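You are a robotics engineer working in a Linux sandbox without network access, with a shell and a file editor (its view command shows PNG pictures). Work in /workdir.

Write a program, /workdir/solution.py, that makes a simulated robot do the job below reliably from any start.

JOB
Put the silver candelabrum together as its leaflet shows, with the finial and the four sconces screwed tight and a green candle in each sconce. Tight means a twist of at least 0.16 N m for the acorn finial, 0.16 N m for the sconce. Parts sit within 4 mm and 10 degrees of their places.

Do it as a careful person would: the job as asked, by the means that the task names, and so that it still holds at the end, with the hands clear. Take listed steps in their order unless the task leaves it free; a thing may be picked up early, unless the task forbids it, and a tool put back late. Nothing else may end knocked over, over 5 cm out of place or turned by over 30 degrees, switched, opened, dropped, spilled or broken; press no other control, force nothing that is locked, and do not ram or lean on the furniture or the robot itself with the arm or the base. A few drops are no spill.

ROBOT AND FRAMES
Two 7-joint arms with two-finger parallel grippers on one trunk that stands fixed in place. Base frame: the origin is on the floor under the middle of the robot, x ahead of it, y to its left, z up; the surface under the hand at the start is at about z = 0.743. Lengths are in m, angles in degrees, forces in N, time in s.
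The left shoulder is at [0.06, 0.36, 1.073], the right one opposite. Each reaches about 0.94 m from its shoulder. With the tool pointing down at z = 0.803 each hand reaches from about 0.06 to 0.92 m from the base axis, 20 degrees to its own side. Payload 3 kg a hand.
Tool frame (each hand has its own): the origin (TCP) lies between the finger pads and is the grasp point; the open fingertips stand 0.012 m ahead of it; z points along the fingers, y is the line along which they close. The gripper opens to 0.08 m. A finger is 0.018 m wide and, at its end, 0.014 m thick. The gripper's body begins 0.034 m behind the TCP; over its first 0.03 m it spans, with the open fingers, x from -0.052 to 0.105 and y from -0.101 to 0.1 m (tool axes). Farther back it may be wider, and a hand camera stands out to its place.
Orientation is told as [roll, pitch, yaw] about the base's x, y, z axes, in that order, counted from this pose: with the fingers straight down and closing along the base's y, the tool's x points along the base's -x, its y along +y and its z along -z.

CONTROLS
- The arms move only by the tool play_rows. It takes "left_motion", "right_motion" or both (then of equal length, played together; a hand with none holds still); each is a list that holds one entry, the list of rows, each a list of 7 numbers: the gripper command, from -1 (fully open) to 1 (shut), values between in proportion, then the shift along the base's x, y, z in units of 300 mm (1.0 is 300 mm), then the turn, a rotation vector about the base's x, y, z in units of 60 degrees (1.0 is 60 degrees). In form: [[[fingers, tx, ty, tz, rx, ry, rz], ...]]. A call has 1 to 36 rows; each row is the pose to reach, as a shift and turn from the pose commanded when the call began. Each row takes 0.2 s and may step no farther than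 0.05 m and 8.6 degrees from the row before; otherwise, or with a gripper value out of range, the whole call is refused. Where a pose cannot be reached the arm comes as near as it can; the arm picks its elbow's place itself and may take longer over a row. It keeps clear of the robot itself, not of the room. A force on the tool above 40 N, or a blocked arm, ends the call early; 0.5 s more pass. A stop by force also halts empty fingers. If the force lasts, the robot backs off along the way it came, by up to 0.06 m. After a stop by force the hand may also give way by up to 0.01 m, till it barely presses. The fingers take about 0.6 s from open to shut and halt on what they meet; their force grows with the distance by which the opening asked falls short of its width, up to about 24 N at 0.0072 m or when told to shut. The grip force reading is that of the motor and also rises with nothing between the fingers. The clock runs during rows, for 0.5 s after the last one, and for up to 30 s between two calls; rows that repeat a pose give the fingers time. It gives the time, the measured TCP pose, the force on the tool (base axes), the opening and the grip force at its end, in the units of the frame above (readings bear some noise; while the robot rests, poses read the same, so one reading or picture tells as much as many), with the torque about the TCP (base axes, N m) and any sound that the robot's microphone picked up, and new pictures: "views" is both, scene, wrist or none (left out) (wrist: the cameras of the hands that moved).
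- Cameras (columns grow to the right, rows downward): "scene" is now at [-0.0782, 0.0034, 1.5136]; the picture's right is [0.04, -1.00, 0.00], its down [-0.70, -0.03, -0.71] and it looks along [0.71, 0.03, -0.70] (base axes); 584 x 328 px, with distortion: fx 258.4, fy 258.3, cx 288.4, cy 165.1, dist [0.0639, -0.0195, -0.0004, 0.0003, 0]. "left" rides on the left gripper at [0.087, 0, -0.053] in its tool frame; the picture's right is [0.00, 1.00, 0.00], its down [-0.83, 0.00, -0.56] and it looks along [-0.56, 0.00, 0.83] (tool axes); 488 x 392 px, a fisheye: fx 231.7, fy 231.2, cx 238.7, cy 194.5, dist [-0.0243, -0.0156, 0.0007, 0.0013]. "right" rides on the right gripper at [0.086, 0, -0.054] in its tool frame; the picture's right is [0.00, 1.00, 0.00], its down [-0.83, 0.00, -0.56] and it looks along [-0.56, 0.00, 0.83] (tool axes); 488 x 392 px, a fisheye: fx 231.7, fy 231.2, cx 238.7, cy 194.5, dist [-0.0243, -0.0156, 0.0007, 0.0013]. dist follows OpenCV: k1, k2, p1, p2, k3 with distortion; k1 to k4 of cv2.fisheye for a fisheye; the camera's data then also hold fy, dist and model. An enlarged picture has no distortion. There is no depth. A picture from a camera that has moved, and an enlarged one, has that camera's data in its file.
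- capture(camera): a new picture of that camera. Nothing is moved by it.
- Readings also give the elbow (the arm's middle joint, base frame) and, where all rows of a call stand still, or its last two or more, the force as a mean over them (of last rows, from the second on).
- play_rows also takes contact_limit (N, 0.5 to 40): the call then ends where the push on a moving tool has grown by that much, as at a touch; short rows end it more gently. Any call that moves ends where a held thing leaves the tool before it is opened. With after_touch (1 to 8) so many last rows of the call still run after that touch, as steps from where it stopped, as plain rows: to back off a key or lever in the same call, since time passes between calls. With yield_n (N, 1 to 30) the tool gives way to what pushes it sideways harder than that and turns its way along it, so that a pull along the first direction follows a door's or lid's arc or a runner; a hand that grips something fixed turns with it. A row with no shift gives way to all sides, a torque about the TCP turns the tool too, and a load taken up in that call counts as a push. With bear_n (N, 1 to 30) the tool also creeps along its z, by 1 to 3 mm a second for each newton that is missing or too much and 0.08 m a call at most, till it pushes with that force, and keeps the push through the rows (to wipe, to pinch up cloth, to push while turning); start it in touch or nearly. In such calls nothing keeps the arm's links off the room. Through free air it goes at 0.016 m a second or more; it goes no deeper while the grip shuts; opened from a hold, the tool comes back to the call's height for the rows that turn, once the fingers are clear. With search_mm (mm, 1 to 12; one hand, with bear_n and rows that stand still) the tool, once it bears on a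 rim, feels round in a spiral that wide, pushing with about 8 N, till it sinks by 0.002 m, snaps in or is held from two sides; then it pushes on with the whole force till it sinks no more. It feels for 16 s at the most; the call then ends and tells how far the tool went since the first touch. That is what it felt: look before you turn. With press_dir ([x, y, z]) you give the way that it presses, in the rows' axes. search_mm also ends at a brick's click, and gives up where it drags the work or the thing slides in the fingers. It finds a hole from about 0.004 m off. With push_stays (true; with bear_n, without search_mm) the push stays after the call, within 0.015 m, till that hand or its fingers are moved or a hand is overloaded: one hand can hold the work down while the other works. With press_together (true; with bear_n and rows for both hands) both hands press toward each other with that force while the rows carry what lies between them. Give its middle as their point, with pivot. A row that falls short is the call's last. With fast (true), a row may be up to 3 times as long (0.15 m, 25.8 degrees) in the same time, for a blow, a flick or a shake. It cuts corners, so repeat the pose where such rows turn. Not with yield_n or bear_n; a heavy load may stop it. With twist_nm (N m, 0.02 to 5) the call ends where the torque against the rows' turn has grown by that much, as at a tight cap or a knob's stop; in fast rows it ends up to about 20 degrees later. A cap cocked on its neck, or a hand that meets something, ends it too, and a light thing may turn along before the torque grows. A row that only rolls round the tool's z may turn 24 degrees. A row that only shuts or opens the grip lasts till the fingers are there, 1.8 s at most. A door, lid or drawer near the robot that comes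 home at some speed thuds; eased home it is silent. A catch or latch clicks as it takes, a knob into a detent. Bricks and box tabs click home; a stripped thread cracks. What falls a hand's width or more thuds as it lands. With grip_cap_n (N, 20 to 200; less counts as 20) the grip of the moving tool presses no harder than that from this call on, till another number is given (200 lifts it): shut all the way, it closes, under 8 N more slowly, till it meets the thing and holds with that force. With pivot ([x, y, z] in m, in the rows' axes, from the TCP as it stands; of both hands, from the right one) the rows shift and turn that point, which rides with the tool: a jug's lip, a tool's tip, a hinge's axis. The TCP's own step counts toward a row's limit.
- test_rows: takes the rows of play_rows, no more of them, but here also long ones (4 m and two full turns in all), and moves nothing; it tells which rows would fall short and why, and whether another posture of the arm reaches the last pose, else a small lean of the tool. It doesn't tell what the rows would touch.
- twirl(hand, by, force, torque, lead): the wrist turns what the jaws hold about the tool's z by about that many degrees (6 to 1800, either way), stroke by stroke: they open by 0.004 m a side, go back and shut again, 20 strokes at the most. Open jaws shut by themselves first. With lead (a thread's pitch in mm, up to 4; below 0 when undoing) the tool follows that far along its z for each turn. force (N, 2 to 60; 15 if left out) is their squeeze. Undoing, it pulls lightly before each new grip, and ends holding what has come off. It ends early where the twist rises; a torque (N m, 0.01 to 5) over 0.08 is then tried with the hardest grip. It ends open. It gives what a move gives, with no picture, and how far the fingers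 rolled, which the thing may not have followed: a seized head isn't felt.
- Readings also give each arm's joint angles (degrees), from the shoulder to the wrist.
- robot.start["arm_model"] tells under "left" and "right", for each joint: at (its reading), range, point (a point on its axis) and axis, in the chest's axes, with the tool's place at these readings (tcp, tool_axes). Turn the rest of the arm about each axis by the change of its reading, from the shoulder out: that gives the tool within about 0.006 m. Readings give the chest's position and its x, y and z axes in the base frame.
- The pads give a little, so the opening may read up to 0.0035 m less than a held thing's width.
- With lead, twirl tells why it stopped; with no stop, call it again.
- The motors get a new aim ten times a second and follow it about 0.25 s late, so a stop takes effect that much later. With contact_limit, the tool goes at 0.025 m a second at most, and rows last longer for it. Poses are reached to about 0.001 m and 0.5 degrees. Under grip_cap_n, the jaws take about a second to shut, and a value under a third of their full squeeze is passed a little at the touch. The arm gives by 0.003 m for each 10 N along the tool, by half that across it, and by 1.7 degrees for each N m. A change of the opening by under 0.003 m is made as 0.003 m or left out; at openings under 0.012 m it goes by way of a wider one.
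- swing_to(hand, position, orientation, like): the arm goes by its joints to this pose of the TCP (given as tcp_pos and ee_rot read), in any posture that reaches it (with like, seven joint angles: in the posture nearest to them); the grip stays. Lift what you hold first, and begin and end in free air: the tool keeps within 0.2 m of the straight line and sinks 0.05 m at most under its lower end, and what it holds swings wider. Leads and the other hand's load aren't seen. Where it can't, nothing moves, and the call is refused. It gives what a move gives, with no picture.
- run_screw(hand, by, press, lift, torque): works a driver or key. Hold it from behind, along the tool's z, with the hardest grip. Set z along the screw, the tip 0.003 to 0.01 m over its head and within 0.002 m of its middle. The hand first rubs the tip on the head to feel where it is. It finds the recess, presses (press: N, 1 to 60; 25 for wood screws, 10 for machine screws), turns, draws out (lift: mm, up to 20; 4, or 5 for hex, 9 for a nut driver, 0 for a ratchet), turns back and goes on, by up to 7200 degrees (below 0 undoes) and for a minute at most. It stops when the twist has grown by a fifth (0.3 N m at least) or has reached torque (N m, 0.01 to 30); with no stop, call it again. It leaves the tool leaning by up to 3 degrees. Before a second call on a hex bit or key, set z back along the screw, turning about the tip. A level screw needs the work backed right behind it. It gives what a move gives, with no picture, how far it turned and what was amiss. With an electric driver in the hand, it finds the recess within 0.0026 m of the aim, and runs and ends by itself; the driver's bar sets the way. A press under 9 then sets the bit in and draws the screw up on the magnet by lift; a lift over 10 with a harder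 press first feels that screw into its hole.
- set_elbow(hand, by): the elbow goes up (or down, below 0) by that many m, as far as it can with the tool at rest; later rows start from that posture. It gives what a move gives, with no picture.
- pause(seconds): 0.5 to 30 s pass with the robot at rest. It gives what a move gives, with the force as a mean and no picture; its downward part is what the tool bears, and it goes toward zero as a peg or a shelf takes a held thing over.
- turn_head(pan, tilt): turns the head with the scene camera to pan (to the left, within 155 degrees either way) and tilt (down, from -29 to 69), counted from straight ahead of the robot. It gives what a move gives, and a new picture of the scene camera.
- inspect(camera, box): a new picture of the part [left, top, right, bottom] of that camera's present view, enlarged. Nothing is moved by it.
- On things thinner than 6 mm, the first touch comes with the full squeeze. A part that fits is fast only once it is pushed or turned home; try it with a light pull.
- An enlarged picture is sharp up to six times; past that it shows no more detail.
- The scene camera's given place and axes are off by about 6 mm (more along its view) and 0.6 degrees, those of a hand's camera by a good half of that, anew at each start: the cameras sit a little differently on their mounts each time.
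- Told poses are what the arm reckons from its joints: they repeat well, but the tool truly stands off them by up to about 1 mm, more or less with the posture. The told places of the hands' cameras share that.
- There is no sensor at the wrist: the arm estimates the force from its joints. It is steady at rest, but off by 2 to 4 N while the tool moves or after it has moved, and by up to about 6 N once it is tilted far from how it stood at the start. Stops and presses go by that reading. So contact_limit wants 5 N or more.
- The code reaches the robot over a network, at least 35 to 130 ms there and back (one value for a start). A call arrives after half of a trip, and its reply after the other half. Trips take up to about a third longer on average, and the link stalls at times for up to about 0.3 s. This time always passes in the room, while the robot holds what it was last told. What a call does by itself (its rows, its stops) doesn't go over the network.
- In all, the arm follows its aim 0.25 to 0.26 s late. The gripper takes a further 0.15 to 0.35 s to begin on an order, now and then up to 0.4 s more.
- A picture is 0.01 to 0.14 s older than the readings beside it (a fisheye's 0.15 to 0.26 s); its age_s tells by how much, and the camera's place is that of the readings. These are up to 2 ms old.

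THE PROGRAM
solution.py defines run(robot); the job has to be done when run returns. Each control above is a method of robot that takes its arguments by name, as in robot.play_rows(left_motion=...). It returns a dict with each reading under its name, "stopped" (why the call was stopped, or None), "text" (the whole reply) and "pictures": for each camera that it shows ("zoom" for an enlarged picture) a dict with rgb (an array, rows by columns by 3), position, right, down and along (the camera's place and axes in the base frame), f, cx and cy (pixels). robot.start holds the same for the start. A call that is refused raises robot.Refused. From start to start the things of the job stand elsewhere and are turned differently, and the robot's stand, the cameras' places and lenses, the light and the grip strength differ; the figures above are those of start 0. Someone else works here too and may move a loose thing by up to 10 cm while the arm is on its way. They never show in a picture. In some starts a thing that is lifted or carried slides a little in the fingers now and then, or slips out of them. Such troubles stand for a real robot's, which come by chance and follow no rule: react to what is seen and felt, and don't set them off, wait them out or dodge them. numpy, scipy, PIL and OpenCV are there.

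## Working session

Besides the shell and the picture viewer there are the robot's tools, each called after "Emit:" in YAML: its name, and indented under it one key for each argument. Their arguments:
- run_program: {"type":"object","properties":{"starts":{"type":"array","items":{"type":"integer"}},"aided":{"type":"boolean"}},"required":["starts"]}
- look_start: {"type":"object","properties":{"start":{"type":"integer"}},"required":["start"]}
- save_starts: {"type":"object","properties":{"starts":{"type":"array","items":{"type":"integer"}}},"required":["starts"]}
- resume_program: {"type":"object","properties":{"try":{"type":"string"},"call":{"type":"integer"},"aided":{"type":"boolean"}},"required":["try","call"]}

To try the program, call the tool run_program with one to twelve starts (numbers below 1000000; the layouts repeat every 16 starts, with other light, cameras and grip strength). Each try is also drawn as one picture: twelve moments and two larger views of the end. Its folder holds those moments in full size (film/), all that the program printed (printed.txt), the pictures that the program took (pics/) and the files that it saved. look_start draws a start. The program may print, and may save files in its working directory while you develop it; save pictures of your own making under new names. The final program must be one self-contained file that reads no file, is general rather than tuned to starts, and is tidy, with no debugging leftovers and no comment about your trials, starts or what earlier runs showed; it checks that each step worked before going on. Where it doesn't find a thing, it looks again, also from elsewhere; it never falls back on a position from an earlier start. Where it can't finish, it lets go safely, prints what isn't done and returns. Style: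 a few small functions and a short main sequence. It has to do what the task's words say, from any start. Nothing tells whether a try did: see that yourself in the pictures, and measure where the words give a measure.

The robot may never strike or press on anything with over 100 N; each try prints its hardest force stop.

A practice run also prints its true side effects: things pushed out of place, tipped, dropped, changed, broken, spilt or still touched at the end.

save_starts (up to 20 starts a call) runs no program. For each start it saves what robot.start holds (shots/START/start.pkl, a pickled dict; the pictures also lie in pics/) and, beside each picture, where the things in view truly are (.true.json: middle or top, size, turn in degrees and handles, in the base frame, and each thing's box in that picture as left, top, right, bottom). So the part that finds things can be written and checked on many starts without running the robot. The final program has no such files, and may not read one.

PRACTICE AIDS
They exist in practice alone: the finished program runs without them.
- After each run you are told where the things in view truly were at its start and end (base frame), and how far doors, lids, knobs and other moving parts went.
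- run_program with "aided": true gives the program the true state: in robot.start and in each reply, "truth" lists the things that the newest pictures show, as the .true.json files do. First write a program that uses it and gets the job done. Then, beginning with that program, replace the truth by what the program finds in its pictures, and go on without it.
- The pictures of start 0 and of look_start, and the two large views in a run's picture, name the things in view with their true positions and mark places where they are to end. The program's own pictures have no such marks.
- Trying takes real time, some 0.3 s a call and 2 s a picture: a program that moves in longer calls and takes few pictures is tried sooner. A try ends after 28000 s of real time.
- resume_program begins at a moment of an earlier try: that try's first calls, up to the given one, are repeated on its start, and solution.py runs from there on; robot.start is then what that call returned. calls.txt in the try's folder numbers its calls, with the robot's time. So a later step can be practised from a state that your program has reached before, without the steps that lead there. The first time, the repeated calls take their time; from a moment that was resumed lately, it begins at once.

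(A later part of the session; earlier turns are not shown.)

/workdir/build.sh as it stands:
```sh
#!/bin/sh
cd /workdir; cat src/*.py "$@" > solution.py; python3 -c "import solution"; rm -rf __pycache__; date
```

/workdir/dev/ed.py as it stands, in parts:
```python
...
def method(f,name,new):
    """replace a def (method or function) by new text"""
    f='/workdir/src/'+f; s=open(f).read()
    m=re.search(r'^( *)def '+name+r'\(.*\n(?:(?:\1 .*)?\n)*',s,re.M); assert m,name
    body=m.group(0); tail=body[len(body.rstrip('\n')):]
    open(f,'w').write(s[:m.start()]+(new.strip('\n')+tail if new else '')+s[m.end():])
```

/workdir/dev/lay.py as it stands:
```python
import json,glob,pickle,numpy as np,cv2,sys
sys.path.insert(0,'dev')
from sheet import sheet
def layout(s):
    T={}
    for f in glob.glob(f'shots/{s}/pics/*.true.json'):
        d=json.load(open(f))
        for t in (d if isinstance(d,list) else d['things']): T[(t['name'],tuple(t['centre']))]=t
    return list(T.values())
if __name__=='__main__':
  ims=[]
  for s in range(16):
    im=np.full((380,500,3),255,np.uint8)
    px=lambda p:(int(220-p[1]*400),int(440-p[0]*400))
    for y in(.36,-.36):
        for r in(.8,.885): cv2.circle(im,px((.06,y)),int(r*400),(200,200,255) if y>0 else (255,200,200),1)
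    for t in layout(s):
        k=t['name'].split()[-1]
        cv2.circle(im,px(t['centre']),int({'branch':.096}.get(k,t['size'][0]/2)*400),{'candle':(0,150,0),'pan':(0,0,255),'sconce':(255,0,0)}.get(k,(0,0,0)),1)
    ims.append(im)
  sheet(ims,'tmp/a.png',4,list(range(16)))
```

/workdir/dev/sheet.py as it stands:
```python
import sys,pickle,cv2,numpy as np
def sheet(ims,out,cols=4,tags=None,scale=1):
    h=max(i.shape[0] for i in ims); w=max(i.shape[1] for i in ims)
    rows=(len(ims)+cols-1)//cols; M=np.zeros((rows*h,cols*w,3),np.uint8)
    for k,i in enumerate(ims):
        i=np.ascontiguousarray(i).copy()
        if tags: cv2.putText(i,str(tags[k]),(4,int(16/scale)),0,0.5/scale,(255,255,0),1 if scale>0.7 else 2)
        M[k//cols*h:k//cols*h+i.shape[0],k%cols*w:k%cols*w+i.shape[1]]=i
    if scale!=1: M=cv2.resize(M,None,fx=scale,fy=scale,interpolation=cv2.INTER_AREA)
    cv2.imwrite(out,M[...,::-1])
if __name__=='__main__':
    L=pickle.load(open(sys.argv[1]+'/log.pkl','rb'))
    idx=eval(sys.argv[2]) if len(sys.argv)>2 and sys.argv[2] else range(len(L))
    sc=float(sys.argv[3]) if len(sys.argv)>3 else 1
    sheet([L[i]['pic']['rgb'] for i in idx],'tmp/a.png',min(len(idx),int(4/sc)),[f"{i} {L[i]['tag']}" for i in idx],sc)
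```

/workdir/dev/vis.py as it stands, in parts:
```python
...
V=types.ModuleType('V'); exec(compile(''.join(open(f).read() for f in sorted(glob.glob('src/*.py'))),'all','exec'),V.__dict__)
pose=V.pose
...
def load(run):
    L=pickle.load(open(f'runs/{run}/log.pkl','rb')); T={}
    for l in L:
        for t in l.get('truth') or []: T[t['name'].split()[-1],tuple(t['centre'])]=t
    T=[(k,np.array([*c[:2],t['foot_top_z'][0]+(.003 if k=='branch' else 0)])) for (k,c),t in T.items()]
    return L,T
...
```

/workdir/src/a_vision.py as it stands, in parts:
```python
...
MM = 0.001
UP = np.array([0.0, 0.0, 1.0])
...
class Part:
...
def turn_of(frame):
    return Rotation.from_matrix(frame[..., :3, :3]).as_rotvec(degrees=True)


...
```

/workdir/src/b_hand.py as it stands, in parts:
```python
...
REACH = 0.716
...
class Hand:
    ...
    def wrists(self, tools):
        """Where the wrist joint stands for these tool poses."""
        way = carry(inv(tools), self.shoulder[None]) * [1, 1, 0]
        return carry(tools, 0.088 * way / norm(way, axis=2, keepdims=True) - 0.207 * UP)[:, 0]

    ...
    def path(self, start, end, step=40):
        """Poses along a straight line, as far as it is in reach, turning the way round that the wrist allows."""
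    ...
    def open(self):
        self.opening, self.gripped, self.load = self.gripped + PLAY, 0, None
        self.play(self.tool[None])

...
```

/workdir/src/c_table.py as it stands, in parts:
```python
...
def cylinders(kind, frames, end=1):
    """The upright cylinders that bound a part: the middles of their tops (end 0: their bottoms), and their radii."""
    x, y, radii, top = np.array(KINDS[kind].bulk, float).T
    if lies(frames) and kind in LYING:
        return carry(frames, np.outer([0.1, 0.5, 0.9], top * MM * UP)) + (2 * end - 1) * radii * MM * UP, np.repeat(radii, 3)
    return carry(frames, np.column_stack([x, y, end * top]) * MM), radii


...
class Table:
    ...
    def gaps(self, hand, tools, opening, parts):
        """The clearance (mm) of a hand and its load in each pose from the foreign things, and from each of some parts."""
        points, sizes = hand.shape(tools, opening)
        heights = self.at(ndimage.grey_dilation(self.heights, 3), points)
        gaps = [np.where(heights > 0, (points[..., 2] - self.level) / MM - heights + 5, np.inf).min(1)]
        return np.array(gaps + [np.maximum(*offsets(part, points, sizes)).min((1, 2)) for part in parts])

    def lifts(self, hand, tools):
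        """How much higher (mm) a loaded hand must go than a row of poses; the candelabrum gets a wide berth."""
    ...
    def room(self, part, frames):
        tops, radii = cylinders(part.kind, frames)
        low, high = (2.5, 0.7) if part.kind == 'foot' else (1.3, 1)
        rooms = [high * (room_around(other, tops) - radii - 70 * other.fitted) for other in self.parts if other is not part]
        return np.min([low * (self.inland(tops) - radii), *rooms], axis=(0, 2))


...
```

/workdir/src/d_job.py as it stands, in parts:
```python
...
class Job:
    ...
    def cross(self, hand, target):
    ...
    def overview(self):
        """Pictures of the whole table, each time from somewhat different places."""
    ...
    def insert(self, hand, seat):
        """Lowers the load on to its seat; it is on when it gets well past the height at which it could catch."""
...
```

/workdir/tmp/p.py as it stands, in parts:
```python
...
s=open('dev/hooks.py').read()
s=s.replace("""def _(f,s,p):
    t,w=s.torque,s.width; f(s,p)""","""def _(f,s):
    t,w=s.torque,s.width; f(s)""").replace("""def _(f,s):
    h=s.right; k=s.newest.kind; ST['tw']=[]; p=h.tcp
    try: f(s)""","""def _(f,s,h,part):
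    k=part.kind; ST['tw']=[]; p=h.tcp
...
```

```bash
cd /workdir && cat dev/hooks.py dev/e12.py dev/sum.py dev/ed.py dev/ctx.sh dev/show.py
```

```text
# ================================================================ development hooks
import pickle, time, sys
np.set_printoptions(suppress=True, linewidth=200)
LOG=[]; ST=dict(n=0,t=0,truth=None,pic=0,quiet=0)
def say(*a): print(f"[{ST['n']} {ST['t']:.0f}s]",*a,file=TRACE,flush=True)
class Spy:
    def __init__(s,robot): s.r=robot; s.start=robot.start; s.Refused=robot.Refused
    def __getattr__(s,name):
        f=getattr(s.r,name)
        def call(**k):
            ST['n']+=1; r=f(**k); ST['t']=r.get('time_s',ST['t'])
            if 'time_s' in r and 'left_tcp_pos' in r: 
                ST['last']=r; h=k.get('hand') or ('left' if 'left_motion' in k else 'right')
                print(ST['n'],name[:5],h[0],np.round(r[h+'_tcp_pos'],3),np.round(r[h+'_ee_rot']).astype(int),np.round(r[h+'_joint angles']).astype(int),r[h+'_ft_force'],r[h+'_grip_width'],file=JOINTS,flush=True)
            if name=='inspect': ST['truth']=r.get('truth'); ST['pic']+=1; r['pictures']['zoom']['no']=ST['pic']
            if name=='twirl': say('  twirl',r.get('fingers rolled'),r['right_moment'],r['right_ft_force'],r['right_tcp_pos'])
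            if 'search_mm' in k: say('  SEARCH',[l for l in r['text'].split('\n') if not l.startswith(('left','right','chest','head','time'))])
            if r.get('stopped') and 'torque asked' not in r['stopped']: say('  STOP',name,r['stopped'][-60:] if 'force' not in r['stopped'] else r['stopped'],r['left_ft_force'],r['right_ft_force'])
            if r.get('heard'): say('  HEARD',r['heard'])
            return r
        return call
def hook(cls,name):
    def deco(g):
        f=getattr(cls,name); setattr(cls,name,lambda *a,**k:g(f,*a,**k))
    return deco
@hook(Picture,'__init__')
def _(f,s,shot,*a): f(s,shot,*a); s.no=shot.get('no')
def true_error(name,frame):
    kind={'collar':'foot','rod':'foot','hub':'branch'}.get(name,name.split()[-1])
    if kind=='stud': return ''
    T=[t for t in ST['truth'] or [] if t['name'].split()[-1]==kind]
    if not T: return ''
    c=carry(frame,UP[None]*MM*{'foot':70.5,'stem':35,'branch':22,'finial':19,'pan':5,'sconce':19,'candle':50}[kind])[0]
    t=min(T,key=lambda t:norm(t['centre']-c))
    return f"err {((c-t['centre'])/MM).round(1)} tilt {t['tilt']}"
_fit=fit
def fit(pictures,name,guess,spread,*a,**k):
    frame,score=_fit(pictures,name,guess,spread,*a,**k)
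    if not ST['quiet']:
        p=pictures[0]; LOG.append(dict(no=p.no,name=name,guess=guess,frame=frame,score=score,camera=p.camera,told=p.told,f=p.f,centre=p.centre,spread=spread,axes=a,truth=ST['truth'],by=sys._getframe(1).f_code.co_name))
        if LOG[-1]['by']!='calibrate': say(f"  #{p.no} {name} {score:.2f} d {((frame-guess)[:3,3]/MM).round(1)} {norm(turn_of(frame@inv(guess))):.1f}",true_error(name,frame))
    return frame,score
_solve=solve_mount
def solve_mount(*a):
    r=_solve(*a); say('  mount',(r[0][:3,3]/MM).round(1),turn_of(r[0]).round(2),r[1].round(4),round(r[2],2)); return r
@hook(Table,'search')
def _(f,*a,**k):
    ST['quiet']=1
    try: return f(*a,**k)
    finally: ST['quiet']=0
@hook(Table,'chart')
def _(f,s,P):
    f(s,P); LOG.append(dict(name='chart',pics=[dict(no=p.no,camera=p.camera,told=p.told,f=p.f,centre=p.centre) for p in P],level=s.level,bare=s.bare,heights=s.heights,axes=s.axes,parts=[(p.kind,p.frame) for p in s.parts]))
@hook(Job,'survey')
def _(f,s):
    f(s); z=[t['foot_top_z'][0] for t in s.robot.start.get('truth',[]) if 'foot' in t['name']]
    say('SURVEY',round(s.table.level,4),z,len(s.table.parts),' '.join(f"{'L'*lies(p.frame)}{p.kind[:2]}{p.frame[:2,3].round(3)}" for p in s.table.parts if not p.fitted))
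@hook(Job,'approach')
def _(f,s,part,*a):
    h,t=f(s,part,*a); say(f"PICK {h.side} {part.kind} {t[:3,3].round(3)} y{wrap(yaw_of(t)-bearing(t[:3,3]-h.shoulder)):.0f} t{np.degrees(np.arccos(min(1,-t[2,2]))):.0f}"); return h,t
@hook(Job,'find_spot')
def _(f,*a): r=f(*a); say('SPOT',r[:3,3].round(3)); return r
@hook(Job,'insert')
def _(f,s,hand,seat):
    try: return f(s,hand,seat)
    finally: say('INSERT',hand.load.kind,(((hand.tool@hand.hold)-seat)[:3,3]/MM).round(1),ST['last']['right_ft_force'],'w',round(hand.width,1))
@hook(Hand,'move')
def _(f,s,target,*a,**k):
    r=f(s,target,*a,**k)
    if not r: say('  SHORT',s.side,target[:3,3].round(3),((s.tool-target)[:3,3]/MM).round(1),turn_of(inv(target)@s.tool).round(1),ST['last'][s.side+'_joint angles'])
    return r
@hook(Mishap,'__init__')
def _(f,s,*a): f(s,*a); say('MISHAP',*a)
_run=run
def run(robot):
    global TRACE,JOINTS
    JOINTS=open('joints.txt','w')
    TRACE=open('trace.txt','w')
    try: _run(Spy(robot))
    finally: pickle.dump(LOG,open('log.pkl','wb'))
def held(s,tag):
    name={'branch':'hub'}.get(s.load.kind,s.load.kind); g=s.tool@s.hold; p=s.view(name,g,14)
    LOG.append(dict(no=p.no,name=name,guess=g,frame=g,score=0,camera=p.camera,told=p.told,f=p.f,centre=p.centre,tool=s.tool,truth=ST['truth'],by=tag))
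    say(f"  #{p.no} {tag} {name}",true_error(name,g),'w',round(s.width,1))
@hook(Hand,'twist')
def _(f,s,a,**k): r=f(s,a,**k); ST['turned']=r; return r
@hook(Hand,'open')
def _(f,s):
    t,w=s.torque,s.width; f(s)
    if ST.pop('turned',0)>0: ST['tw'].append(f"{t-s.torque:.2f}/{w:.1f}")
@hook(Job,'tighten')
def _(f,s,h,part):
    k=part.kind; ST['tw']=[]; p=h.tcp
    try: f(s,h,part)
    finally: say('TIGHT',k,len(ST['tw']),((h.tcp-p)/MM).round(1),' '.join(ST['tw']))
@hook(Hand,'play')
def _(f,s,tools,**k):
    b=s.tool
    try: return f(s,tools,**k)
    finally: LOG.append(dict(name='play',n=ST['n'],side=s.side,before=b,target=tools[-1],got=s.tool,k=k,stop=s.stopped))
@hook(Hand,'unwind')
def _(f,s):
    j=s.joints; f(s)
    if abs(j[2])>100 and s.tcp[2]>s.shoulder[2]: say('SWING',s.side,j,s.joints)
@hook(Table,'route')
def _(f,s,h,t):
    w=f(s,h,t); LOG.append(dict(name='route',way=w,kind=h.load.kind,hold=h.hold,parts=[(p.kind,p.frame) for p in s.parts])); return w
@hook(Job,'seated')
def _(f,s,k,seat):
    n=len(LOG); r=f(s,k,seat); say('SEATED',k,r is not None,*[f"{l['score']:.2f}" for l in LOG[n:] if 'score' in l]); return r
@hook(Job,'overview')
def _(f,s): ST['all']={}; return f(s)
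@hook(Hand,'look')
def _(f,*a):
    r=f(*a)
    for t in ST['truth'] or []: ST.setdefault('all',{})[tuple(t['centre'])]=t
    return r
@hook(Job,'survey')
def _(f,s):
    f(s); T=[t for t in ST['all'].values() if t['name'].split()[-1] in KINDS]
    if not T: return
    mid=lambda p:carry(p.frame,UP[None]*MM*p.size.bulk[0][3]/2)[0]
    near=lambda p,t:p.kind==t['name'].split()[-1] and norm(mid(p)-t['centre'])<.014
    for t in T:
        m=[p for p in s.table.parts if near(p,t)]
        if not m or t['tilt']>4: say('ODD',t['name'].split()[-1],t['centre'][:2],'z',round((t['centre'][2]-s.table.level)*1e3),'tilt',t['tilt'],['missed','standing','lying'][len(m) and 1+lies(m[0].frame)],f"#{ST['pic']}")
    for p in s.table.parts:
        if not any(near(p,t) for t in T): say('PHANTOM','L'*lies(p.frame)+p.kind,mid(p)[:2].round(3))
@hook(Hand,'play')
def _(f,s,tools,**k):
    dice=ST.setdefault('dice',np.random.default_rng(int(s.lens['f']*1000)))
    if not s.load: ST['left']=None
    elif ST.get('left') is None: ST['left']=dice.uniform(.02,.55) if dice.random()<.22 else 99
    if s.load and not k:
        d=np.cumsum(norm(np.diff(np.vstack([s.tcp,tools[:,:3,3]]),axis=0),axis=1))
        if d[-1]>ST['left']:
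            i=np.argmax(d>ST['left']); tools=np.vstack([tools[:i+4],[tools[:i+4][-1]]*2])[:36]; ST['left']=99
            shifts,turns=(tools[:,:3,3]-s.tcp)/0.3,turn_of(tools@inv(s.tool))/60
            rows=[[1-(s.gripped+8 if j>=i else s.opening)/40,*a,*b] for j,(a,b) in enumerate(zip(shifts.tolist(),turns.tolist()))]
            s.read(s.robot.play_rows(**{s.side+'_motion':[rows]})); say('INJECT',s.load.kind,(tools[i]@s.hold)[:3,3].round(3)); tools=s.tool[None]
        ST['left']-=d[-1]
    return f(s,tools,**k)
import sys,re,collections
for run in sys.argv[1:]:
    run=run.replace('runs/',''); print('==',run); S=collections.defaultdict(list); T=[]; P=[]
    for l in open(f'runs/{run}/trace.txt'):
        m=re.match(r'\[.*?\] +#(\d+) ([a-z ]+) ([-\d.]+) d',l)
        if m: S[m[2]].append((float(m[3]),int(m[1])))
        elif 'TIGHT' in l: w=l.split(); T.append(w[4]+':'+','.join(x.split('/')[0] for x in w[-3:]))
        elif 'PICK' in l: w=l.split(); P.append(w[3][0].upper()+w[4][:2]+(w[-1][1:] if w[-1]!='t0' else ''))
        elif re.search('MISHAP|SEARCH|SWING|ODD|PHANTOM|INJECT|its limit',l): print(l.strip().replace('the right tool went since the first touch: ','')[:130 if 'SWING' in l else 75])
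    print(' ',' '.join(P)); print('  tight',' '.join(T))
    print('  low',' '.join(f"{k}:"+','.join(f'{s}#{n}' for s,n in sorted(v) if s<.55) for k,v in S.items() if min(v)[0]<.55))
import re
def sub(f,a,b):
    f='/workdir/src/'+f; s=open(f).read(); assert s.count(a)==1,(s.count(a),a); open(f,'w').write(s.replace(a,b))
def method(f,name,new):
    """replace a def (method or function) by new text"""
    f='/workdir/src/'+f; s=open(f).read()
    m=re.search(r'^( *)def '+name+r'\(.*\n(?:(?:\1 .*)?\n)*',s,re.M); assert m,name
    body=m.group(0); tail=body[len(body.rstrip('\n')):]
    open(f,'w').write(s[:m.start()]+(new.strip('\n')+tail if new else '')+s[m.end():])
#!/bin/sh
awk -v a=$2 -v b=$3 '{n=substr($1,2)+0; if(n>=a&&n<=b) print}' /workdir/runs/$1/trace.txt | grep -v 'STOP play_rows ose now' | cut -c1-${4:-170}
from vis import *
def picture(run,l):
    f=sorted(glob.glob(f'runs/{run}/pics/*_zoom.png'),key=lambda f:int(f.split('/')[-1].split('_')[0]))[l['no']-1]
    c=l['camera']; return V.Picture(dict(rgb=cv2.imread(f)[...,::-1],position=c[:3,3],right=c[:3,0],down=c[:3,1],along=c[:3,2],f=l['f'],cx=l['centre'][0],cy=l['centre'][1]))
def log(run): return pickle.load(open(f'runs/{run}/log.pkl','rb'))
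if __name__=='__main__':
    ims=[];tags=[]
    for a in sys.argv[1:]:
        run,nos=a.split(':'); L=log(run)
        for n in eval('['+nos+']'):
            c=[l for l in L if l.get('no')==n]
            if c: l=c[-1]; ims.append(draw(picture(run,l),l['name'],l['frame'])); tags.append(f"{n} {l['name']} {l['score']:.2f}")
            else: ims.append(rgb(picture(run,dict(L[0],no=n)))); tags.append(n)
    sheet(ims,'tmp/a.png',min(4,len(ims)),tags,.8)
```

Emit:
run_program:
  starts: [108,111,118,3]
  aided: true

```text
start 108: the program ran to its end; ended at 932 s after 349 calls; force stops 0; side effects: none; picture: runs/032_start108/film.png
truly, at the start (base frame, m): candelabrum foot middle [0.71, 0.021, 0.805], turned -86.0 degrees; baluster stem middle [0.611, 0.109, 0.769], turned -92.0 degrees; four-armed branch middle [0.835, 0.197, 0.757], turned -91.0 degrees; drip pan middle [0.59, -0.05, 0.739], turned -84.0 degrees; green candle middle [0.668, -0.223, 0.789], turned -95.0 degrees; drip pan middle [0.831, -0.015, 0.739], turned -65.0 degrees; green candle middle [0.727, -0.229, 0.789], turned -95.0 degrees; drip pan middle [0.712, -0.102, 0.739], turned -94.0 degrees; green candle middle [0.787, -0.234, 0.789], turned -95.0 degrees; drip pan middle [0.899, -0.112, 0.739], turned -95.0 degrees; green candle middle [0.847, -0.24, 0.789], turned -95.0 degrees; acorn finial middle [0.672, 0.16, 0.753], turned -57.0 degrees; sconce middle [0.567, -0.166, 0.753], turned -72.0 degrees; sconce middle [0.634, -0.154, 0.753], turned -75.0 degrees; sconce middle [0.701, -0.165, 0.753], turned -101.0 degrees; sconce middle [0.827, -0.155, 0.753], turned -114.0 degrees
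truly, at the end (base frame, m): candelabrum foot middle [0.719, 0.08, 0.805], turned -97.0 degrees; baluster stem middle [0.611, 0.109, 0.769], turned -92.0 degrees; four-armed branch middle [0.835, 0.197, 0.757], turned -91.0 degrees; drip pan middle [0.59, -0.05, 0.739], turned -84.0 degrees; green candle middle [0.668, -0.223, 0.789], turned -95.0 degrees; drip pan middle [0.831, -0.015, 0.739], turned -65.0 degrees; green candle middle [0.727, -0.229, 0.789], turned -95.0 degrees; drip pan middle [0.712, -0.102, 0.739], turned -94.0 degrees; green candle middle [0.787, -0.234, 0.789], turned -95.0 degrees; drip pan middle [0.899, -0.112, 0.739], turned -95.0 degrees; green candle middle [0.847, -0.24, 0.789], turned -95.0 degrees; acorn finial middle [0.672, 0.16, 0.753], turned -57.0 degrees; sconce middle [0.567, -0.166, 0.753], turned -72.0 degrees; sconce middle [0.634, -0.154, 0.753], turned -75.0 degrees; sconce middle [0.701, -0.165, 0.753], turned -101.0 degrees; sconce middle [0.827, -0.155, 0.753], turned -114.0 degrees
Setback: row 2 steps farther than a row can; nothing moved
Setback: the foot has slipped
Setback: row 2 steps farther than a row can; nothing moved
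Setback: row 2 steps farther than a row can; nothing moved
Setback: row 2 steps farther than a row can; nothing moved
Setback: row 2 steps farther than a row can; nothing moved
Setback: row 2 steps farther than a row can; nothing moved
Setback: row 2 steps farther than a row can; nothing moved
Setback: row 2 steps farther than a row can; nothing moved
Setback: row 2 steps farther than a row can; nothing moved
Setback: row 2 steps farther than a row can; nothing moved
Setback: row 2 steps farther than a row can; nothing moved
Not fitted: stem, branch, finial, pan, pan, pan, pan, sconce, sconce, sconce, sconce, candle, candle, candle, candle

start 111: the program ran to its end; ended at 605 s after 249 calls; force stops 0; side effects: none; picture: runs/032_start111/film.png
truly, at the start (base frame, m): candelabrum foot middle [0.761, 0.177, 0.814], turned -102.0 degrees; baluster stem middle [0.616, 0.161, 0.779], turned -63.0 degrees; four-armed branch middle [0.783, 0.367, 0.766], turned -66.0 degrees; drip pan middle [0.632, 0.065, 0.749], turned -67.0 degrees; green candle middle [0.631, -0.145, 0.799], turned -85.0 degrees; drip pan middle [0.71, 0.051, 0.749], turned -87.0 degrees; green candle middle [0.691, -0.14, 0.799], turned -85.0 degrees; drip pan middle [0.781, 0.023, 0.749], turned -90.0 degrees; green candle middle [0.75, -0.134, 0.799], turned -85.0 degrees; drip pan middle [0.858, -0.012, 0.749], turned -89.0 degrees; green candle middle [0.81, -0.129, 0.799], turned -85.0 degrees; acorn finial middle [0.534, 0.329, 0.763], turned -79.0 degrees; sconce middle [0.653, -0.047, 0.763], turned -75.0 degrees; sconce middle [0.7, -0.057, 0.763], turned -83.0 degrees; sconce middle [0.786, -0.046, 0.763], turned -105.0 degrees; sconce middle [0.876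, -0.077, 0.763], turned -59.0 degrees
truly, at the end (base frame, m): candelabrum foot middle [0.739, 0.166, 0.814], turned -104.0 degrees; baluster stem middle [0.616, 0.161, 0.779], turned -63.0 degrees; four-armed branch middle [0.783, 0.367, 0.766], turned -66.0 degrees; drip pan middle [0.632, 0.065, 0.749], turned -67.0 degrees; green candle middle [0.631, -0.145, 0.799], turned -85.0 degrees; drip pan middle [0.71, 0.051, 0.749], turned -87.0 degrees; green candle middle [0.691, -0.14, 0.799], turned -85.0 degrees; drip pan middle [0.781, 0.023, 0.749], turned -90.0 degrees; green candle middle [0.75, -0.134, 0.799], turned -85.0 degrees; drip pan middle [0.858, -0.012, 0.749], turned -89.0 degrees; green candle middle [0.81, -0.129, 0.799], turned -85.0 degrees; acorn finial middle [0.534, 0.329, 0.763], turned -79.0 degrees; sconce middle [0.653, -0.047, 0.763], turned -75.0 degrees; sconce middle [0.7, -0.057, 0.763], turned -83.0 degrees; sconce middle [0.786, -0.046, 0.763], turned -105.0 degrees; sconce middle [0.876, -0.077, 0.763], turned -59.0 degrees
Setback: row 2 steps farther than a row can; nothing moved
Setback: row 2 steps farther than a row can; nothing moved
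Setback: row 2 steps farther than a row can; nothing moved
Setback: row 2 steps farther than a row can; nothing moved
Setback: row 2 steps farther than a row can; nothing moved
Setback: row 2 steps farther than a row can; nothing moved
Setback: row 2 steps farther than a row can; nothing moved
Setback: row 2 steps farther than a row can; nothing moved
Setback: row 2 steps farther than a row can; nothing moved
Setback: row 2 steps farther than a row can; nothing moved
Setback: row 2 steps farther than a row can; nothing moved
Setback: row 2 steps farther than a row can; nothing moved
Not fitted: stem, branch, finial, pan, pan, pan, pan, sconce, sconce, sconce, sconce, candle, candle, candle, candle

start 118: the program ran to its end; ended at 551 s after 223 calls; force stops 0; side effects: none; picture: runs/032_start118/film.png
truly, at the start (base frame, m): candelabrum foot middle [0.541, -0.497, 0.802], turned -123.0 degrees; baluster stem middle [0.633, -0.36, 0.767], turned -143.0 degrees; four-armed branch middle [0.751, -0.432, 0.754], turned -125.0 degrees; drip pan middle [0.385, -0.525, 0.737], turned -111.0 degrees; green candle middle [0.295, -0.618, 0.787], turned -141.0 degrees; drip pan middle [0.434, -0.578, 0.737], turned -137.0 degrees; green candle middle [0.332, -0.665, 0.787], turned -141.0 degrees; drip pan middle [0.485, -0.628, 0.737], turned -129.0 degrees; green candle middle [0.37, -0.712, 0.787], turned -141.0 degrees; drip pan middle [0.594, -0.64, 0.737], turned -122.0 degrees; green candle middle [0.407, -0.758, 0.787], turned -141.0 degrees; acorn finial middle [0.65, -0.265, 0.751], turned -129.0 degrees; sconce middle [0.331, -0.475, 0.751], turned -120.0 degrees; sconce middle [0.365, -0.603, 0.751], turned -130.0 degrees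; sconce middle [0.454, -0.69, 0.751], turned -140.0 degrees; sconce middle [0.515, -0.787, 0.751], turned -127.0 degrees
truly, at the end (base frame, m): candelabrum foot middle [0.594, -0.477, 0.802], turned -105.0 degrees; baluster stem middle [0.633, -0.36, 0.767], turned -143.0 degrees; four-armed branch middle [0.751, -0.432, 0.754], turned -125.0 degrees; drip pan middle [0.385, -0.525, 0.737], turned -111.0 degrees; green candle middle [0.295, -0.618, 0.787], turned -141.0 degrees; drip pan middle [0.434, -0.578, 0.737], turned -137.0 degrees; green candle middle [0.332, -0.665, 0.787], turned -141.0 degrees; drip pan middle [0.485, -0.628, 0.737], turned -129.0 degrees; green candle middle [0.37, -0.712, 0.787], turned -141.0 degrees; drip pan middle [0.594, -0.64, 0.737], turned -122.0 degrees; green candle middle [0.407, -0.758, 0.787], turned -141.0 degrees; acorn finial middle [0.65, -0.265, 0.751], turned -129.0 degrees; sconce middle [0.331, -0.475, 0.751], turned -120.0 degrees; sconce middle [0.365, -0.603, 0.751], turned -130.0 degrees; sconce middle [0.454, -0.69, 0.751], turned -140.0 degrees; sconce middle [0.515, -0.787, 0.751], turned -127.0 degrees
Setback: the foot is not seen where it is expected
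Setback: row 2 steps farther than a row can; nothing moved
Setback: the foot has slipped
Setback: the foot has slipped
Setback: row 2 steps farther than a row can; nothing moved
Setback: row 2 steps farther than a row can; nothing moved
Setback: row 2 steps farther than a row can; nothing moved
Setback: row 2 steps farther than a row can; nothing moved
Setback: row 2 steps farther than a row can; nothing moved
Setback: row 2 steps farther than a row can; nothing moved
Setback: row 2 steps farther than a row can; nothing moved
Setback: row 2 steps farther than a row can; nothing moved
Not fitted: stem, branch, finial, pan, pan, pan, pan, sconce, sconce, sconce, sconce, candle, candle, candle, candle

start 3: the program ran to its end; ended at 935 s after 374 calls; force stops 0; side effects: none; picture: runs/032_start3/film.png
truly, at the start (base frame, m): candelabrum foot middle [0.764, 0.022, 0.815], turned -86.0 degrees; baluster stem middle [0.661, 0.17, 0.779], turned -93.0 degrees; four-armed branch middle [0.846, 0.205, 0.766], turned -85.0 degrees; drip pan middle [0.633, -0.084, 0.749], turned -96.0 degrees; green candle middle [0.638, -0.239, 0.799], turned -97.0 degrees; drip pan middle [0.705, -0.1, 0.749], turned -94.0 degrees; green candle middle [0.698, -0.247, 0.799], turned -97.0 degrees; drip pan middle [0.784, -0.097, 0.749], turned -122.0 degrees; green candle middle [0.757, -0.255, 0.799], turned -97.0 degrees; drip pan middle [0.877, -0.082, 0.749], turned -106.0 degrees; green candle middle [0.817, -0.263, 0.799], turned -97.0 degrees; acorn finial middle [0.678, 0.274, 0.763], turned -108.0 degrees; sconce middle [0.558, -0.115, 0.763], turned -73.0 degrees; sconce middle [0.66, -0.158, 0.763], turned -68.0 degrees; sconce middle [0.772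, -0.178, 0.763], turned -89.0 degrees; sconce middle [0.875, -0.182, 0.763], turned -94.0 degrees
truly, at the end (base frame, m): candelabrum foot middle [0.683, 0.003, 0.815], turned -114.0 degrees; baluster stem middle [0.661, 0.17, 0.779], turned -93.0 degrees; four-armed branch middle [0.846, 0.205, 0.766], turned -85.0 degrees; drip pan middle [0.633, -0.084, 0.749], turned -96.0 degrees; green candle middle [0.638, -0.239, 0.799], turned -97.0 degrees; drip pan middle [0.705, -0.1, 0.749], turned -94.0 degrees; green candle middle [0.698, -0.247, 0.799], turned -97.0 degrees; drip pan middle [0.784, -0.097, 0.749], turned -122.0 degrees; green candle middle [0.757, -0.255, 0.799], turned -97.0 degrees; drip pan middle [0.877, -0.082, 0.749], turned -106.0 degrees; green candle middle [0.817, -0.263, 0.799], turned -97.0 degrees; acorn finial middle [0.678, 0.274, 0.763], turned -108.0 degrees; sconce middle [0.558, -0.115, 0.763], turned -73.0 degrees; sconce middle [0.66, -0.158, 0.763], turned -68.0 degrees; sconce middle [0.772, -0.178, 0.763], turned -89.0 degrees; sconce middle [0.875, -0.182, 0.763], turned -94.0 degrees
Setback: row 2 steps farther than a row can; nothing moved
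Setback: row 2 steps farther than a row can; nothing moved
Setback: row 2 steps farther than a row can; nothing moved
Setback: row 2 steps farther than a row can; nothing moved
Setback: row 2 steps farther than a row can; nothing moved
Setback: row 2 steps farther than a row can; nothing moved
Setback: row 2 steps farther than a row can; nothing moved
Setback: row 2 steps farther than a row can; nothing moved
Setback: row 2 steps farther than a row can; nothing moved
Setback: row 2 steps farther than a row can; nothing moved
Setback: row 2 steps farther than a row can; nothing moved
Setback: row 2 steps farther than a row can; nothing moved
Not fitted: stem, branch, finial, pan, pan, pan, pan, sconce, sconce, sconce, sconce, candle, candle, candle, candle
```

```bash
cd /workdir && python3 - <<'E'
import sys; sys.path.insert(0,'dev')
from ed import *
method('c_table.py','route','''
    def route(self, hand, target):
        """Poses that carry a load to above a target: low, and over open wood as far as can be, lest it fall."""
        line = hand.path(hand.tool, target, 18)
        line[1:-1, 2, 3] = self.level + 55 * MM
        count, side = np.arange(len(line)), np.cross(UP, (target - hand.tool)[:3, 3])
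        waves = np.sin(np.outer(count / count[-1], [np.pi, 2 * np.pi]))
        routes = []
        for bends in product([0, -0.1, 0.1, -0.2, 0.2], [0, -0.08, 0.08]):
            way = pose(np.outer(waves @ bends, side)) @ line
            heights = way[:, 2, 3] + np.maximum(self.lifts(hand, way), 0) * MM
            way[:, 2, 3] = (heights - 24 * MM * abs(count[:, None] - count)).max(1)
            loads = way @ hand.hold
            risks = (loads[:, 2, 3] - self.level) * np.interp(self.room(hand.load, loads), [0, 60], [4, 1])
            if norm(hand.wrists(way) - hand.shoulder, axis=1).max() < REACH or not any(bends):
                routes.append((risks.sum() * (1 + norm(bends)), way))
        return min(routes, key=lambda route: route[0])[1]
''')
E
./build.sh; ls dev shots; cat dev/vis.py; cat dev/t8.py; cat runs/032_start108/trace.txt | head -40 | cut -c1-200
```

```text
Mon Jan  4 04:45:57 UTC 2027
dev:
ctx.sh
e1.py
e10.py
e11.py
e12.py
e2.py
e3.py
e4.py
e5.py
e6.py
e7.py
e8.py
e9.py
ed.py
fake.py
hooks.py
hooks0.py
kin.py
lay.py
lib0.py
lib1.py
meas.py
meas2.py
meas3.py
sheet.py
show.py
sum.py
t1.py
t10.py
t11.py
t12.py
t13.py
t2.py
t3.py
t4.py
t5.py
t6.py
t7.py
t8.py
t9.py
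tr.py
vis.py

shots:
0
1
10
11
12
13
14
15
2
3
4
5
6
7
8
9
import sys,pickle,time,glob,types; sys.path[:0]=['dev']
import numpy as np, cv2
from sheet import sheet
np.set_printoptions(suppress=True,linewidth=160)
V=types.ModuleType('V'); exec(compile(''.join(open(f).read() for f in sorted(glob.glob('src/*.py'))),'all','exec'),V.__dict__)
pose=V.pose
def rgb(pic): return np.ascontiguousarray((np.exp(pic.logs)-7.5).astype(np.uint8))
def draw(pic,kind,frame,im=None,col=(0,255,255)):
    im=rgb(pic) if im is None else im
    got=[]; old=cv2.remap
    def spy(a,at,*r,**k): got.append(at); return old(a,at,*r,**k)
    cv2.remap=spy
    try: pic.match(kind,frame[None],np.zeros((*im.shape[:2],2),np.float32))
    finally: cv2.remap=old
    for u,v in got[0][0]:
        if abs(u)+abs(v)<1e4: cv2.circle(im,(int(u*16),int(v*16)),14,col,-1,cv2.LINE_AA,4)
    return im
def load(run):
    L=pickle.load(open(f'runs/{run}/log.pkl','rb')); T={}
    for l in L:
        for t in l.get('truth') or []: T[t['name'].split()[-1],tuple(t['centre'])]=t
    T=[(k,np.array([*c[:2],t['foot_top_z'][0]+(.003 if k=='branch' else 0)])) for (k,c),t in T.items()]
    return L,T
def aimed(pic,T,kind,h=0.):
    def off(p):
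        s=V.carry(V.inv(pic.camera),p[None]+[0,0,h])[0]; return np.hypot(*(pic.centre+pic.f*s[:2]/s[2]-244))
    return min([p for k,p in T if k==kind],key=off)
def calib(L,T):
    P=[V.Picture(l['pic']) for l in L if l['tag']=='cal']; p=aimed(P[0],T,'pan')
    F=[V.fit([q],'pan',pose(p+[.004,-.004,.005]),[18,18,18,0,0,0]) for q in P]
    fix,pt,err=V.solve_mount(P,np.array([f[:3,3]+[0,0,.008] for f,s in F]))
    print('cal',np.round([s for f,s in F],2),(fix[:3,3]*1e3).round(1),V.turn_of(fix).round(2),((pt-p)*1e3-[0,0,8]).round(1),round(err,2))
    return fix,pt[2]-.008
from show import *
for a in sys.argv[1:]:
    run,i=a.split(':'); L=log(run); c=[l for l in L if l['name']=='chart'][int(i)]
    P=[picture(run,p) for p in c['pics']]; T=V.Table(V.yaw_of(c['axes'])); T.level=c['level']; t=time.time(); T.chart(P); T.find_parts(P)
    print(a,len(T.parts),round(time.time()-t,1),' '.join(f"{'L'*V.lies(p.frame)}{p.kind[:2]}{p.frame[:2,3].round(3)}" for p in T.parts))
[28 39s]   mount [ 2.9 -0.8 -7.6] [ 0.09  0.06 -0.01] [ 0.5896 -0.0498  0.743 ] 0.42
[28 39s] SURVEY 0.735 [0.734] 16 fo[0.71  0.021] pa[ 0.59 -0.05] pa[ 0.713 -0.102] pa[ 0.831 -0.014] pa[ 0.899 -0.112] sc[ 0.7   -0.166] sc[ 0.826 -0.155] sc[ 0.634 -0.155] sc[ 0.567 -0.166] br[0.835 
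[28 39s] ODD foot [0.71, 0.021] z 70 tilt 0 missed #12
[28 39s] PHANTOM foot [0.71  0.021]
[31 71s]   #13 foot 0.71 d [0.4 0.2 0. ] 0.0 err [0.4 0.5 0.5] tilt 0
[31 71s] PICK right foot [0.71  0.021 0.848] y-0 t0
[37 82s] SPOT [ 0.614 -0.499  0.735]
[56 112s] SURVEY 0.735 [0.734] 16 fo[0.726 0.085] pa[ 0.59 -0.05] pa[ 0.713 -0.102] pa[ 0.831 -0.014] pa[ 0.899 -0.112] sc[ 0.7   -0.165] sc[ 0.634 -0.154] sc[ 0.826 -0.154] sc[ 0.567 -0.166] br[0.835
[56 112s] ODD foot [0.726, 0.085] z 70 tilt 0 missed #17
[56 112s] ODD finial [0.672, 0.16] z 18 tilt 0 missed #17
[56 112s] PHANTOM foot [0.726 0.085]
[56 112s] PHANTOM Lfinial [0.994 0.189]
[59 149s]   #18 foot 0.54 d [-0.3  0.   0. ] 0.0 err [-0.4 -0.2  0.5] tilt 0
[59 149s] PICK right foot [0.726 0.085 0.848] y169 t10
[65 160s] SPOT [ 0.612 -0.481  0.735]
[66 163s]   HEARD thud
[66 163s] INJECT foot [0.725 0.084 0.881]
[67 164s] MISHAP the foot has slipped
[80 182s] SURVEY 0.735 [0.734] 16 fo[0.725 0.084] pa[ 0.59 -0.05] pa[ 0.712 -0.102] pa[ 0.898 -0.112] pa[ 0.83  -0.014] sc[ 0.7   -0.166] sc[ 0.826 -0.155] sc[ 0.634 -0.155] sc[ 0.566 -0.166] br[0.835
[80 182s] ODD foot [0.725, 0.084] z 70 tilt 0 missed #22
[80 182s] PHANTOM foot [0.725 0.084]
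[82 214s]   #23 foot 0.71 d [0.5 0.2 0. ] 0.0 err [0.2 0.2 0.5] tilt 0
[82 214s] PICK right foot [0.725 0.084 0.848] y11 t0
[88 225s] SPOT [ 0.611 -0.508  0.735]
[89 228s]   SHORT right [0.725 0.085 0.994] [-6.4 -3.8  0.5] [ 0. -0. -0.] [27.5, 60.9, 17.1, 35.7, -14.7, 84.9, -7.3]
[107 257s] SURVEY 0.735 [0.734] 16 fo[0.718 0.081] pa[ 0.59  -0.049] pa[ 0.713 -0.102] pa[ 0.831 -0.014] pa[ 0.899 -0.111] sc[ 0.7   -0.165] sc[ 0.826 -0.154] sc[ 0.634 -0.154] sc[ 0.567 -0.166] br[0.
[107 257s] ODD foot [0.718, 0.081] z 70 tilt 0 missed #27
[107 257s] PHANTOM foot [0.718 0.081]
[109 290s]   #28 foot 0.71 d [ 0.7 -0.7  0. ] 0.0 err [ 0.8 -0.5  0.5] tilt 0
[109 290s] PICK right foot [0.719 0.081 0.848] y19 t0
[115 301s] SPOT [ 0.614 -0.496  0.735]
[137 336s] SURVEY 0.735 [0.734] 16 fo[0.718 0.08 ] pa[ 0.59 -0.05] pa[ 0.713 -0.102] pa[ 0.831 -0.014] pa[ 0.899 -0.112] sc[ 0.7   -0.165] sc[ 0.634 -0.155] sc[ 0.826 -0.154] sc[ 0.567 -0.166] br[0.83
[137 336s] ODD foot [0.718, 0.08] z 70 tilt 0 missed #32
[137 336s] PHANTOM foot [0.718 0.08 ]
[139 368s]   #33 foot 0.71 d [0.5 0.5 0. ] 0.0 err [0.8 0.7 0.5] tilt 0
[139 368s] PICK right foot [0.719 0.081 0.848] y4 t0
[145 379s] SPOT [ 0.614 -0.508  0.735]
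[153 395s]   STOP play_rows stopped in row 14 (right hand): the force on the tool changed by as much as was asked; the commanded pose now lies on the row's line, as far along as the tool got [-1.3, -0
[165 412s] SURVEY 0.735 [0.734] 16 fo[0.719 0.079] pa[ 0.59 -0.05] pa[ 0.713 -0.102] pa[ 0.831 -0.014] pa[ 0.899 -0.111] sc[ 0.7   -0.166] sc[ 0.634 -0.155] sc[ 0.826 -0.155] sc[ 0.567 -0.166] br[0.83
[165 412s] ODD foot [0.719, 0.079] z 70 tilt 0 missed #37
```

```bash
cd /workdir && cat dev/fake.py; grep -h -E 'ODD|PHANTOM' runs/032*/trace.txt | grep -v foot | cut -c1-100
```

```text
from vis import *
from lay import layout
from numpy.linalg import norm,inv
import os
class Rob:
    class Refused(Exception): pass
def play(s,tools,**o):
    s.tool=tools[-1].copy(); s.tcp=s.tool[:3,3]; s.width=s.opening or s.expect
    r=norm(s.wrists(tools)-s.shoulder,axis=1)
    if r.max()>.72 or r.min()<.23: print(f'[{s.side} reach {r.min():.3f} {r.max():.3f} {s.tcp.round(2)}]',end=' ')
V.Hand.play=play; V.Hand.expect=0; V.Hand.locate=lambda s,n,g,sp,*a:g; V.Hand.measure_hold=lambda s:None; V.Hand.look=lambda *a:None
V.Job.tighten=lambda *a:True
ap=V.Job.approach
def approach(s,part,*a):
    h,t=ap(s,part,*a); h.expect=V.KINDS[part.kind].width
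    g=s.table.gaps(h,t[None],h.opening,[p for p in s.table.parts if p is not part]).min()
    print(f"{h.side[0].upper()}:{part.kind}(y{V.wrap(V.yaw_of(t)-V.bearing(t[:3,3]-h.shoulder)):.0f} t{np.degrees(np.arccos(min(1,-t[2,2]))):.0f} g{g:.0f})",end=' ')
    return h,t
V.Job.approach=approach
fs=V.Job.find_spot
def find_spot(s,*a):
    f=fs(s,*a); print('->',f[:2,3].round(2),end=' '); return f
V.Job.find_spot=find_spot
for n in eval(sys.argv[1]):
    r=Rob(); r.start=pickle.load(open(f'shots/{n}/start.pkl','rb'))
    def survey(s):
        s.overview()
        if s.table.parts: return
        s.left.calibrated=s.right.calibrated=True; tb=s.table; tb.bare,tb.heights=pickle.load(open(f'tmp/map{n}.pkl','rb'))
        for t in layout(n):
            k=t['name'].split()[-1]; tb.parts.append(V.Part(k,pose([*t['centre'][:2],.74+.005*(k=='candle')],[0,0,t['yaw']])))
    V.Job.survey=survey; t=time.time(); print('\n==',n); V.run(r); print(round(time.time()-t))
[56 112s] ODD finial [0.672, 0.16] z 18 tilt 0 missed #17
[56 112s] PHANTOM Lfinial [0.994 0.189]
[274 713s] ODD finial [0.672, 0.16] z 18 tilt 0 missed #57
[274 713s] PHANTOM Lfinial [ 0.975 -0.124]
[97 204s] ODD branch [0.783, 0.367] z 21 tilt 0 missed #22
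[198 457s] ODD branch [0.783, 0.367] z 21 tilt 0 missed #37
[93 202s] ODD branch [0.846, 0.205] z 21 tilt 0 missed #22
[185 442s] ODD branch [0.846, 0.205] z 21 tilt 0 missed #37
[269 656s] ODD branch [0.846, 0.205] z 21 tilt 0 missed #52
[354 870s] ODD branch [0.846, 0.205] z 21 tilt 0 missed #67
```

```bash
cd /workdir && cat dev/lay.py; ls tmp | head -50; cat > dev/fake.py <<'E'
from vis import *
from lay import layout
from numpy.linalg import norm,inv
import os
class Rob:
    class Refused(Exception): pass
    def pause(s,**k): return None
def play(s,tools,**o):
    T=np.vstack([s.tool[None],tools]); d=norm(np.diff(T[:,:3,3],axis=0),axis=1).max(); a=norm(V.turn_of(T[1:]@inv(T[:-1])),axis=1).max()
    assert len(tools)<=36
    if not o.get('fast'): assert d<.0499 and a<8.55,(d,a)
    s.tool=tools[-1].copy(); s.tcp=s.tool[:3,3]; s.width=max(s.opening,s.gripped)
    r=norm(s.wrists(tools)-s.shoulder,axis=1)
    if r.max()>.72 or r.min()<.23: print(f'[{s.side} reach {r.min():.3f} {r.max():.3f} {s.tcp.round(2)}]',end=' ')
    return ''
V.Hand.play=play; V.Hand.look=lambda *a:None; V.Hand.unwind=lambda s:None
rd=V.Hand.read; V.Hand.read=lambda s,r:r and rd(s,r)
V.fit=lambda p,n,g,*a:(g.copy(),1)
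def tighten(s,h,p): h.open()
V.Job.tighten=tighten
ap=V.Job.approach
def approach(s,part,*a):
    h,t=ap(s,part,*a)
    print(f"{h.side[0].upper()}:{part.kind[:2]}",end=' ')
    return h,t
V.Job.approach=approach
ROUTES=[]
rt=V.Table.route
def route(s,h,t):
    t0=time.time(); w=rt(s,h,t); L=w@h.hold; z=(L[:,2,3]-s.level)*1e3
    g=s.gaps(h,w,h.opening,[p for p in s.parts if p is not h.load]).min()
    print(f"(z{np.median(z):.0f}/{z.max():.0f} g{g:.0f} {time.time()-t0:.1f}s)",end=' '); ROUTES.append((L,[(p.kind,p.frame.copy()) for p in s.parts],s)); return w
V.Table.route=route
def plan(L,parts,tb):
    im=cv2.resize(np.dstack([tb.bare*90+40]*3).astype(np.uint8),None,fx=1.5,fy=1.5); px=lambda p:tuple((((p-tb.grid[0,0])@tb.axes[:3,:2])/.002)[::-1].astype(int).tolist())
    for k,f in parts:
        for c,r in zip(*V.cylinders(k,f)): cv2.circle(im,px(c),int(r/2),(255,255,255),1)
    for l in L: z=(l[2,3]-tb.level)*1e3; cv2.circle(im,px(l[:3,3]),3,(int(min(z*1.5,255)),int(max(255-z*1.3,0)),0),-1)
    return np.ascontiguousarray(im[::-1,::-1])
for n in eval(sys.argv[1]):
    r=Rob(); r.start=pickle.load(open(f'shots/{n}/start.pkl','rb'))
    def survey(s):
        s.overview()
        if s.table.parts: return
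        s.left.calibrated=s.right.calibrated=True; tb=s.table
        run=[d for d in sorted(glob.glob('runs/0[23][089]_*')) if int(d.split('start')[1])%16==n][-1]
        c=[l for l in pickle.load(open(run+'/log.pkl','rb')) if l['name']=='chart'][0]; tb.bare,tb.heights=c['bare'],c['heights']
        for t in layout(n):
            k=t['name'].split()[-1]; tb.parts.append(V.Part(k,pose([*t['centre'][:2],.74+.005*(k=='candle')],[0,0,t['yaw']])))
    V.Job.survey=survey; t=time.time(); print('\n==',n); ROUTES.clear(); V.run(r); print(round(time.time()-t))
    sheet([plan(*x) for x in ROUTES[:6]+ROUTES[9::3]][:9],'tmp/a.png',3,list(range(9)),.8)
E
python3 dev/fake.py '[12,6,3]'
```

```text
import json,glob,pickle,numpy as np,cv2,sys
sys.path.insert(0,'dev')
from sheet import sheet
def layout(s):
    T={}
    for f in glob.glob(f'shots/{s}/pics/*.true.json'):
        d=json.load(open(f))
        for t in (d if isinstance(d,list) else d['things']): T[(t['name'],tuple(t['centre']))]=t
    return list(T.values())
if __name__=='__main__':
  ims=[]
  for s in range(16):
    im=np.full((380,500,3),255,np.uint8)
    px=lambda p:(int(220-p[1]*400),int(440-p[0]*400))
    for y in(.36,-.36):
        for r in(.8,.885): cv2.circle(im,px((.06,y)),int(r*400),(200,200,255) if y>0 else (255,200,200),1)
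    for t in layout(s):
        k=t['name'].split()[-1]
        cv2.circle(im,px(t['centre']),int({'branch':.096}.get(k,t['size'][0]/2)*400),{'candle':(0,150,0),'pan':(0,0,255),'sconce':(255,0,0)}.get(k,(0,0,0)),1)
    ims.append(im)
  sheet(ims,'tmp/a.png',4,list(range(16)))
a.png
b.png
cal1.pkl
e.py
foot.pkl
lay.png
lying.pkl
m0.png
m1.png
map14.pkl
map15.pkl
map2.pkl
map5.pkl
map6.pkl
o1
o2
p.py
q.py
q2.py
src_016

== 12
R:fo (z44/68 g29 0.2s) R:st (z68/171 g26 0.3s) L:br (z44/68 g30 0.1s) R:br (z144/171 g28 0.2s) L:fi (z42/42 g68 0.1s) R:fi (z116/177 g30 0.3s) R:pa (z203/204 g29 0.2s) R:pa (z178/204 g30 0.2s) R:pa (z39/39 g30 0.1s) R:pa (z141/204 g28 0.2s) R:pa (z52/111 g30 0.1s) R:pa (z146/204 g29 0.2s) R:sc (z204/204 g30 0.2s) R:sc (z188/209 g30 0.2s) R:sc (z141/209 g30 0.1s) Setback: there is no way to grip the sconce
R:ca (z209/209 g30 0.2s) R:ca (z209/290 g40 0.2s) R:ca (z177/290 g39 0.2s) R:ca (z173/290 g58 0.2s) The candelabrum is complete.
8

== 6
R:fo (z57/141 g29 0.2s) R:st (z82/171 g26 0.3s) R:br (z82/171 g30 0.2s) R:fi (z82/177 g30 0.3s) R:pa (z117/204 g25 0.3s) R:pa (z165/204 g26 0.2s) [right reach 0.199 0.278 [ 0.19 -0.68  0.91]] R:pa (z164/204 g29 0.2s) R:pa (z177/204 g29 0.2s) R:sc (z179/204 g28 0.2s) R:sc (z30/65 g33 0.1s) R:sc (z114/209 g29 0.3s) [right reach 0.205 0.274 [ 0.2  -0.64  0.88]] Setback: there is no way to grip the sconce
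Setback: there is no way to grip the sconce
R:ca (z209/209 g30 0.2s) R:ca (z204/290 g30 0.2s) R:ca (z177/290 g40 0.2s) R:ca (z209/290 g51 0.2s) The candelabrum is complete.
6

== 3
R:fo (z30/82 g30 0.3s) L:st (z30/35 g55 0.1s) R:st (z68/171 g26 0.3s) Setback: there is no way to grip the branch
Setback: there is no way to grip the finial
R:pa (z141/204 g26 0.3s) R:pa (z129/204 g27 0.3s) R:pa (z141/204 g29 0.2s) R:pa (z39/39 g30 0.1s) R:pa (z117/204 g26 0.3s) R:sc (z177/204 g30 0.3s) R:sc (z169/209 g26 0.2s) R:sc (z141/209 g29 0.2s) R:sc (z89/89 g27 0.1s) R:sc (z107/209 g28 0.2s) R:ca (z92/209 g28 0.2s) R:ca (z209/290 g27 0.2s) R:ca (z97/290 g27 0.2s) R:ca (z82/290 g58 0.2s) The candelabrum is complete.
6
```

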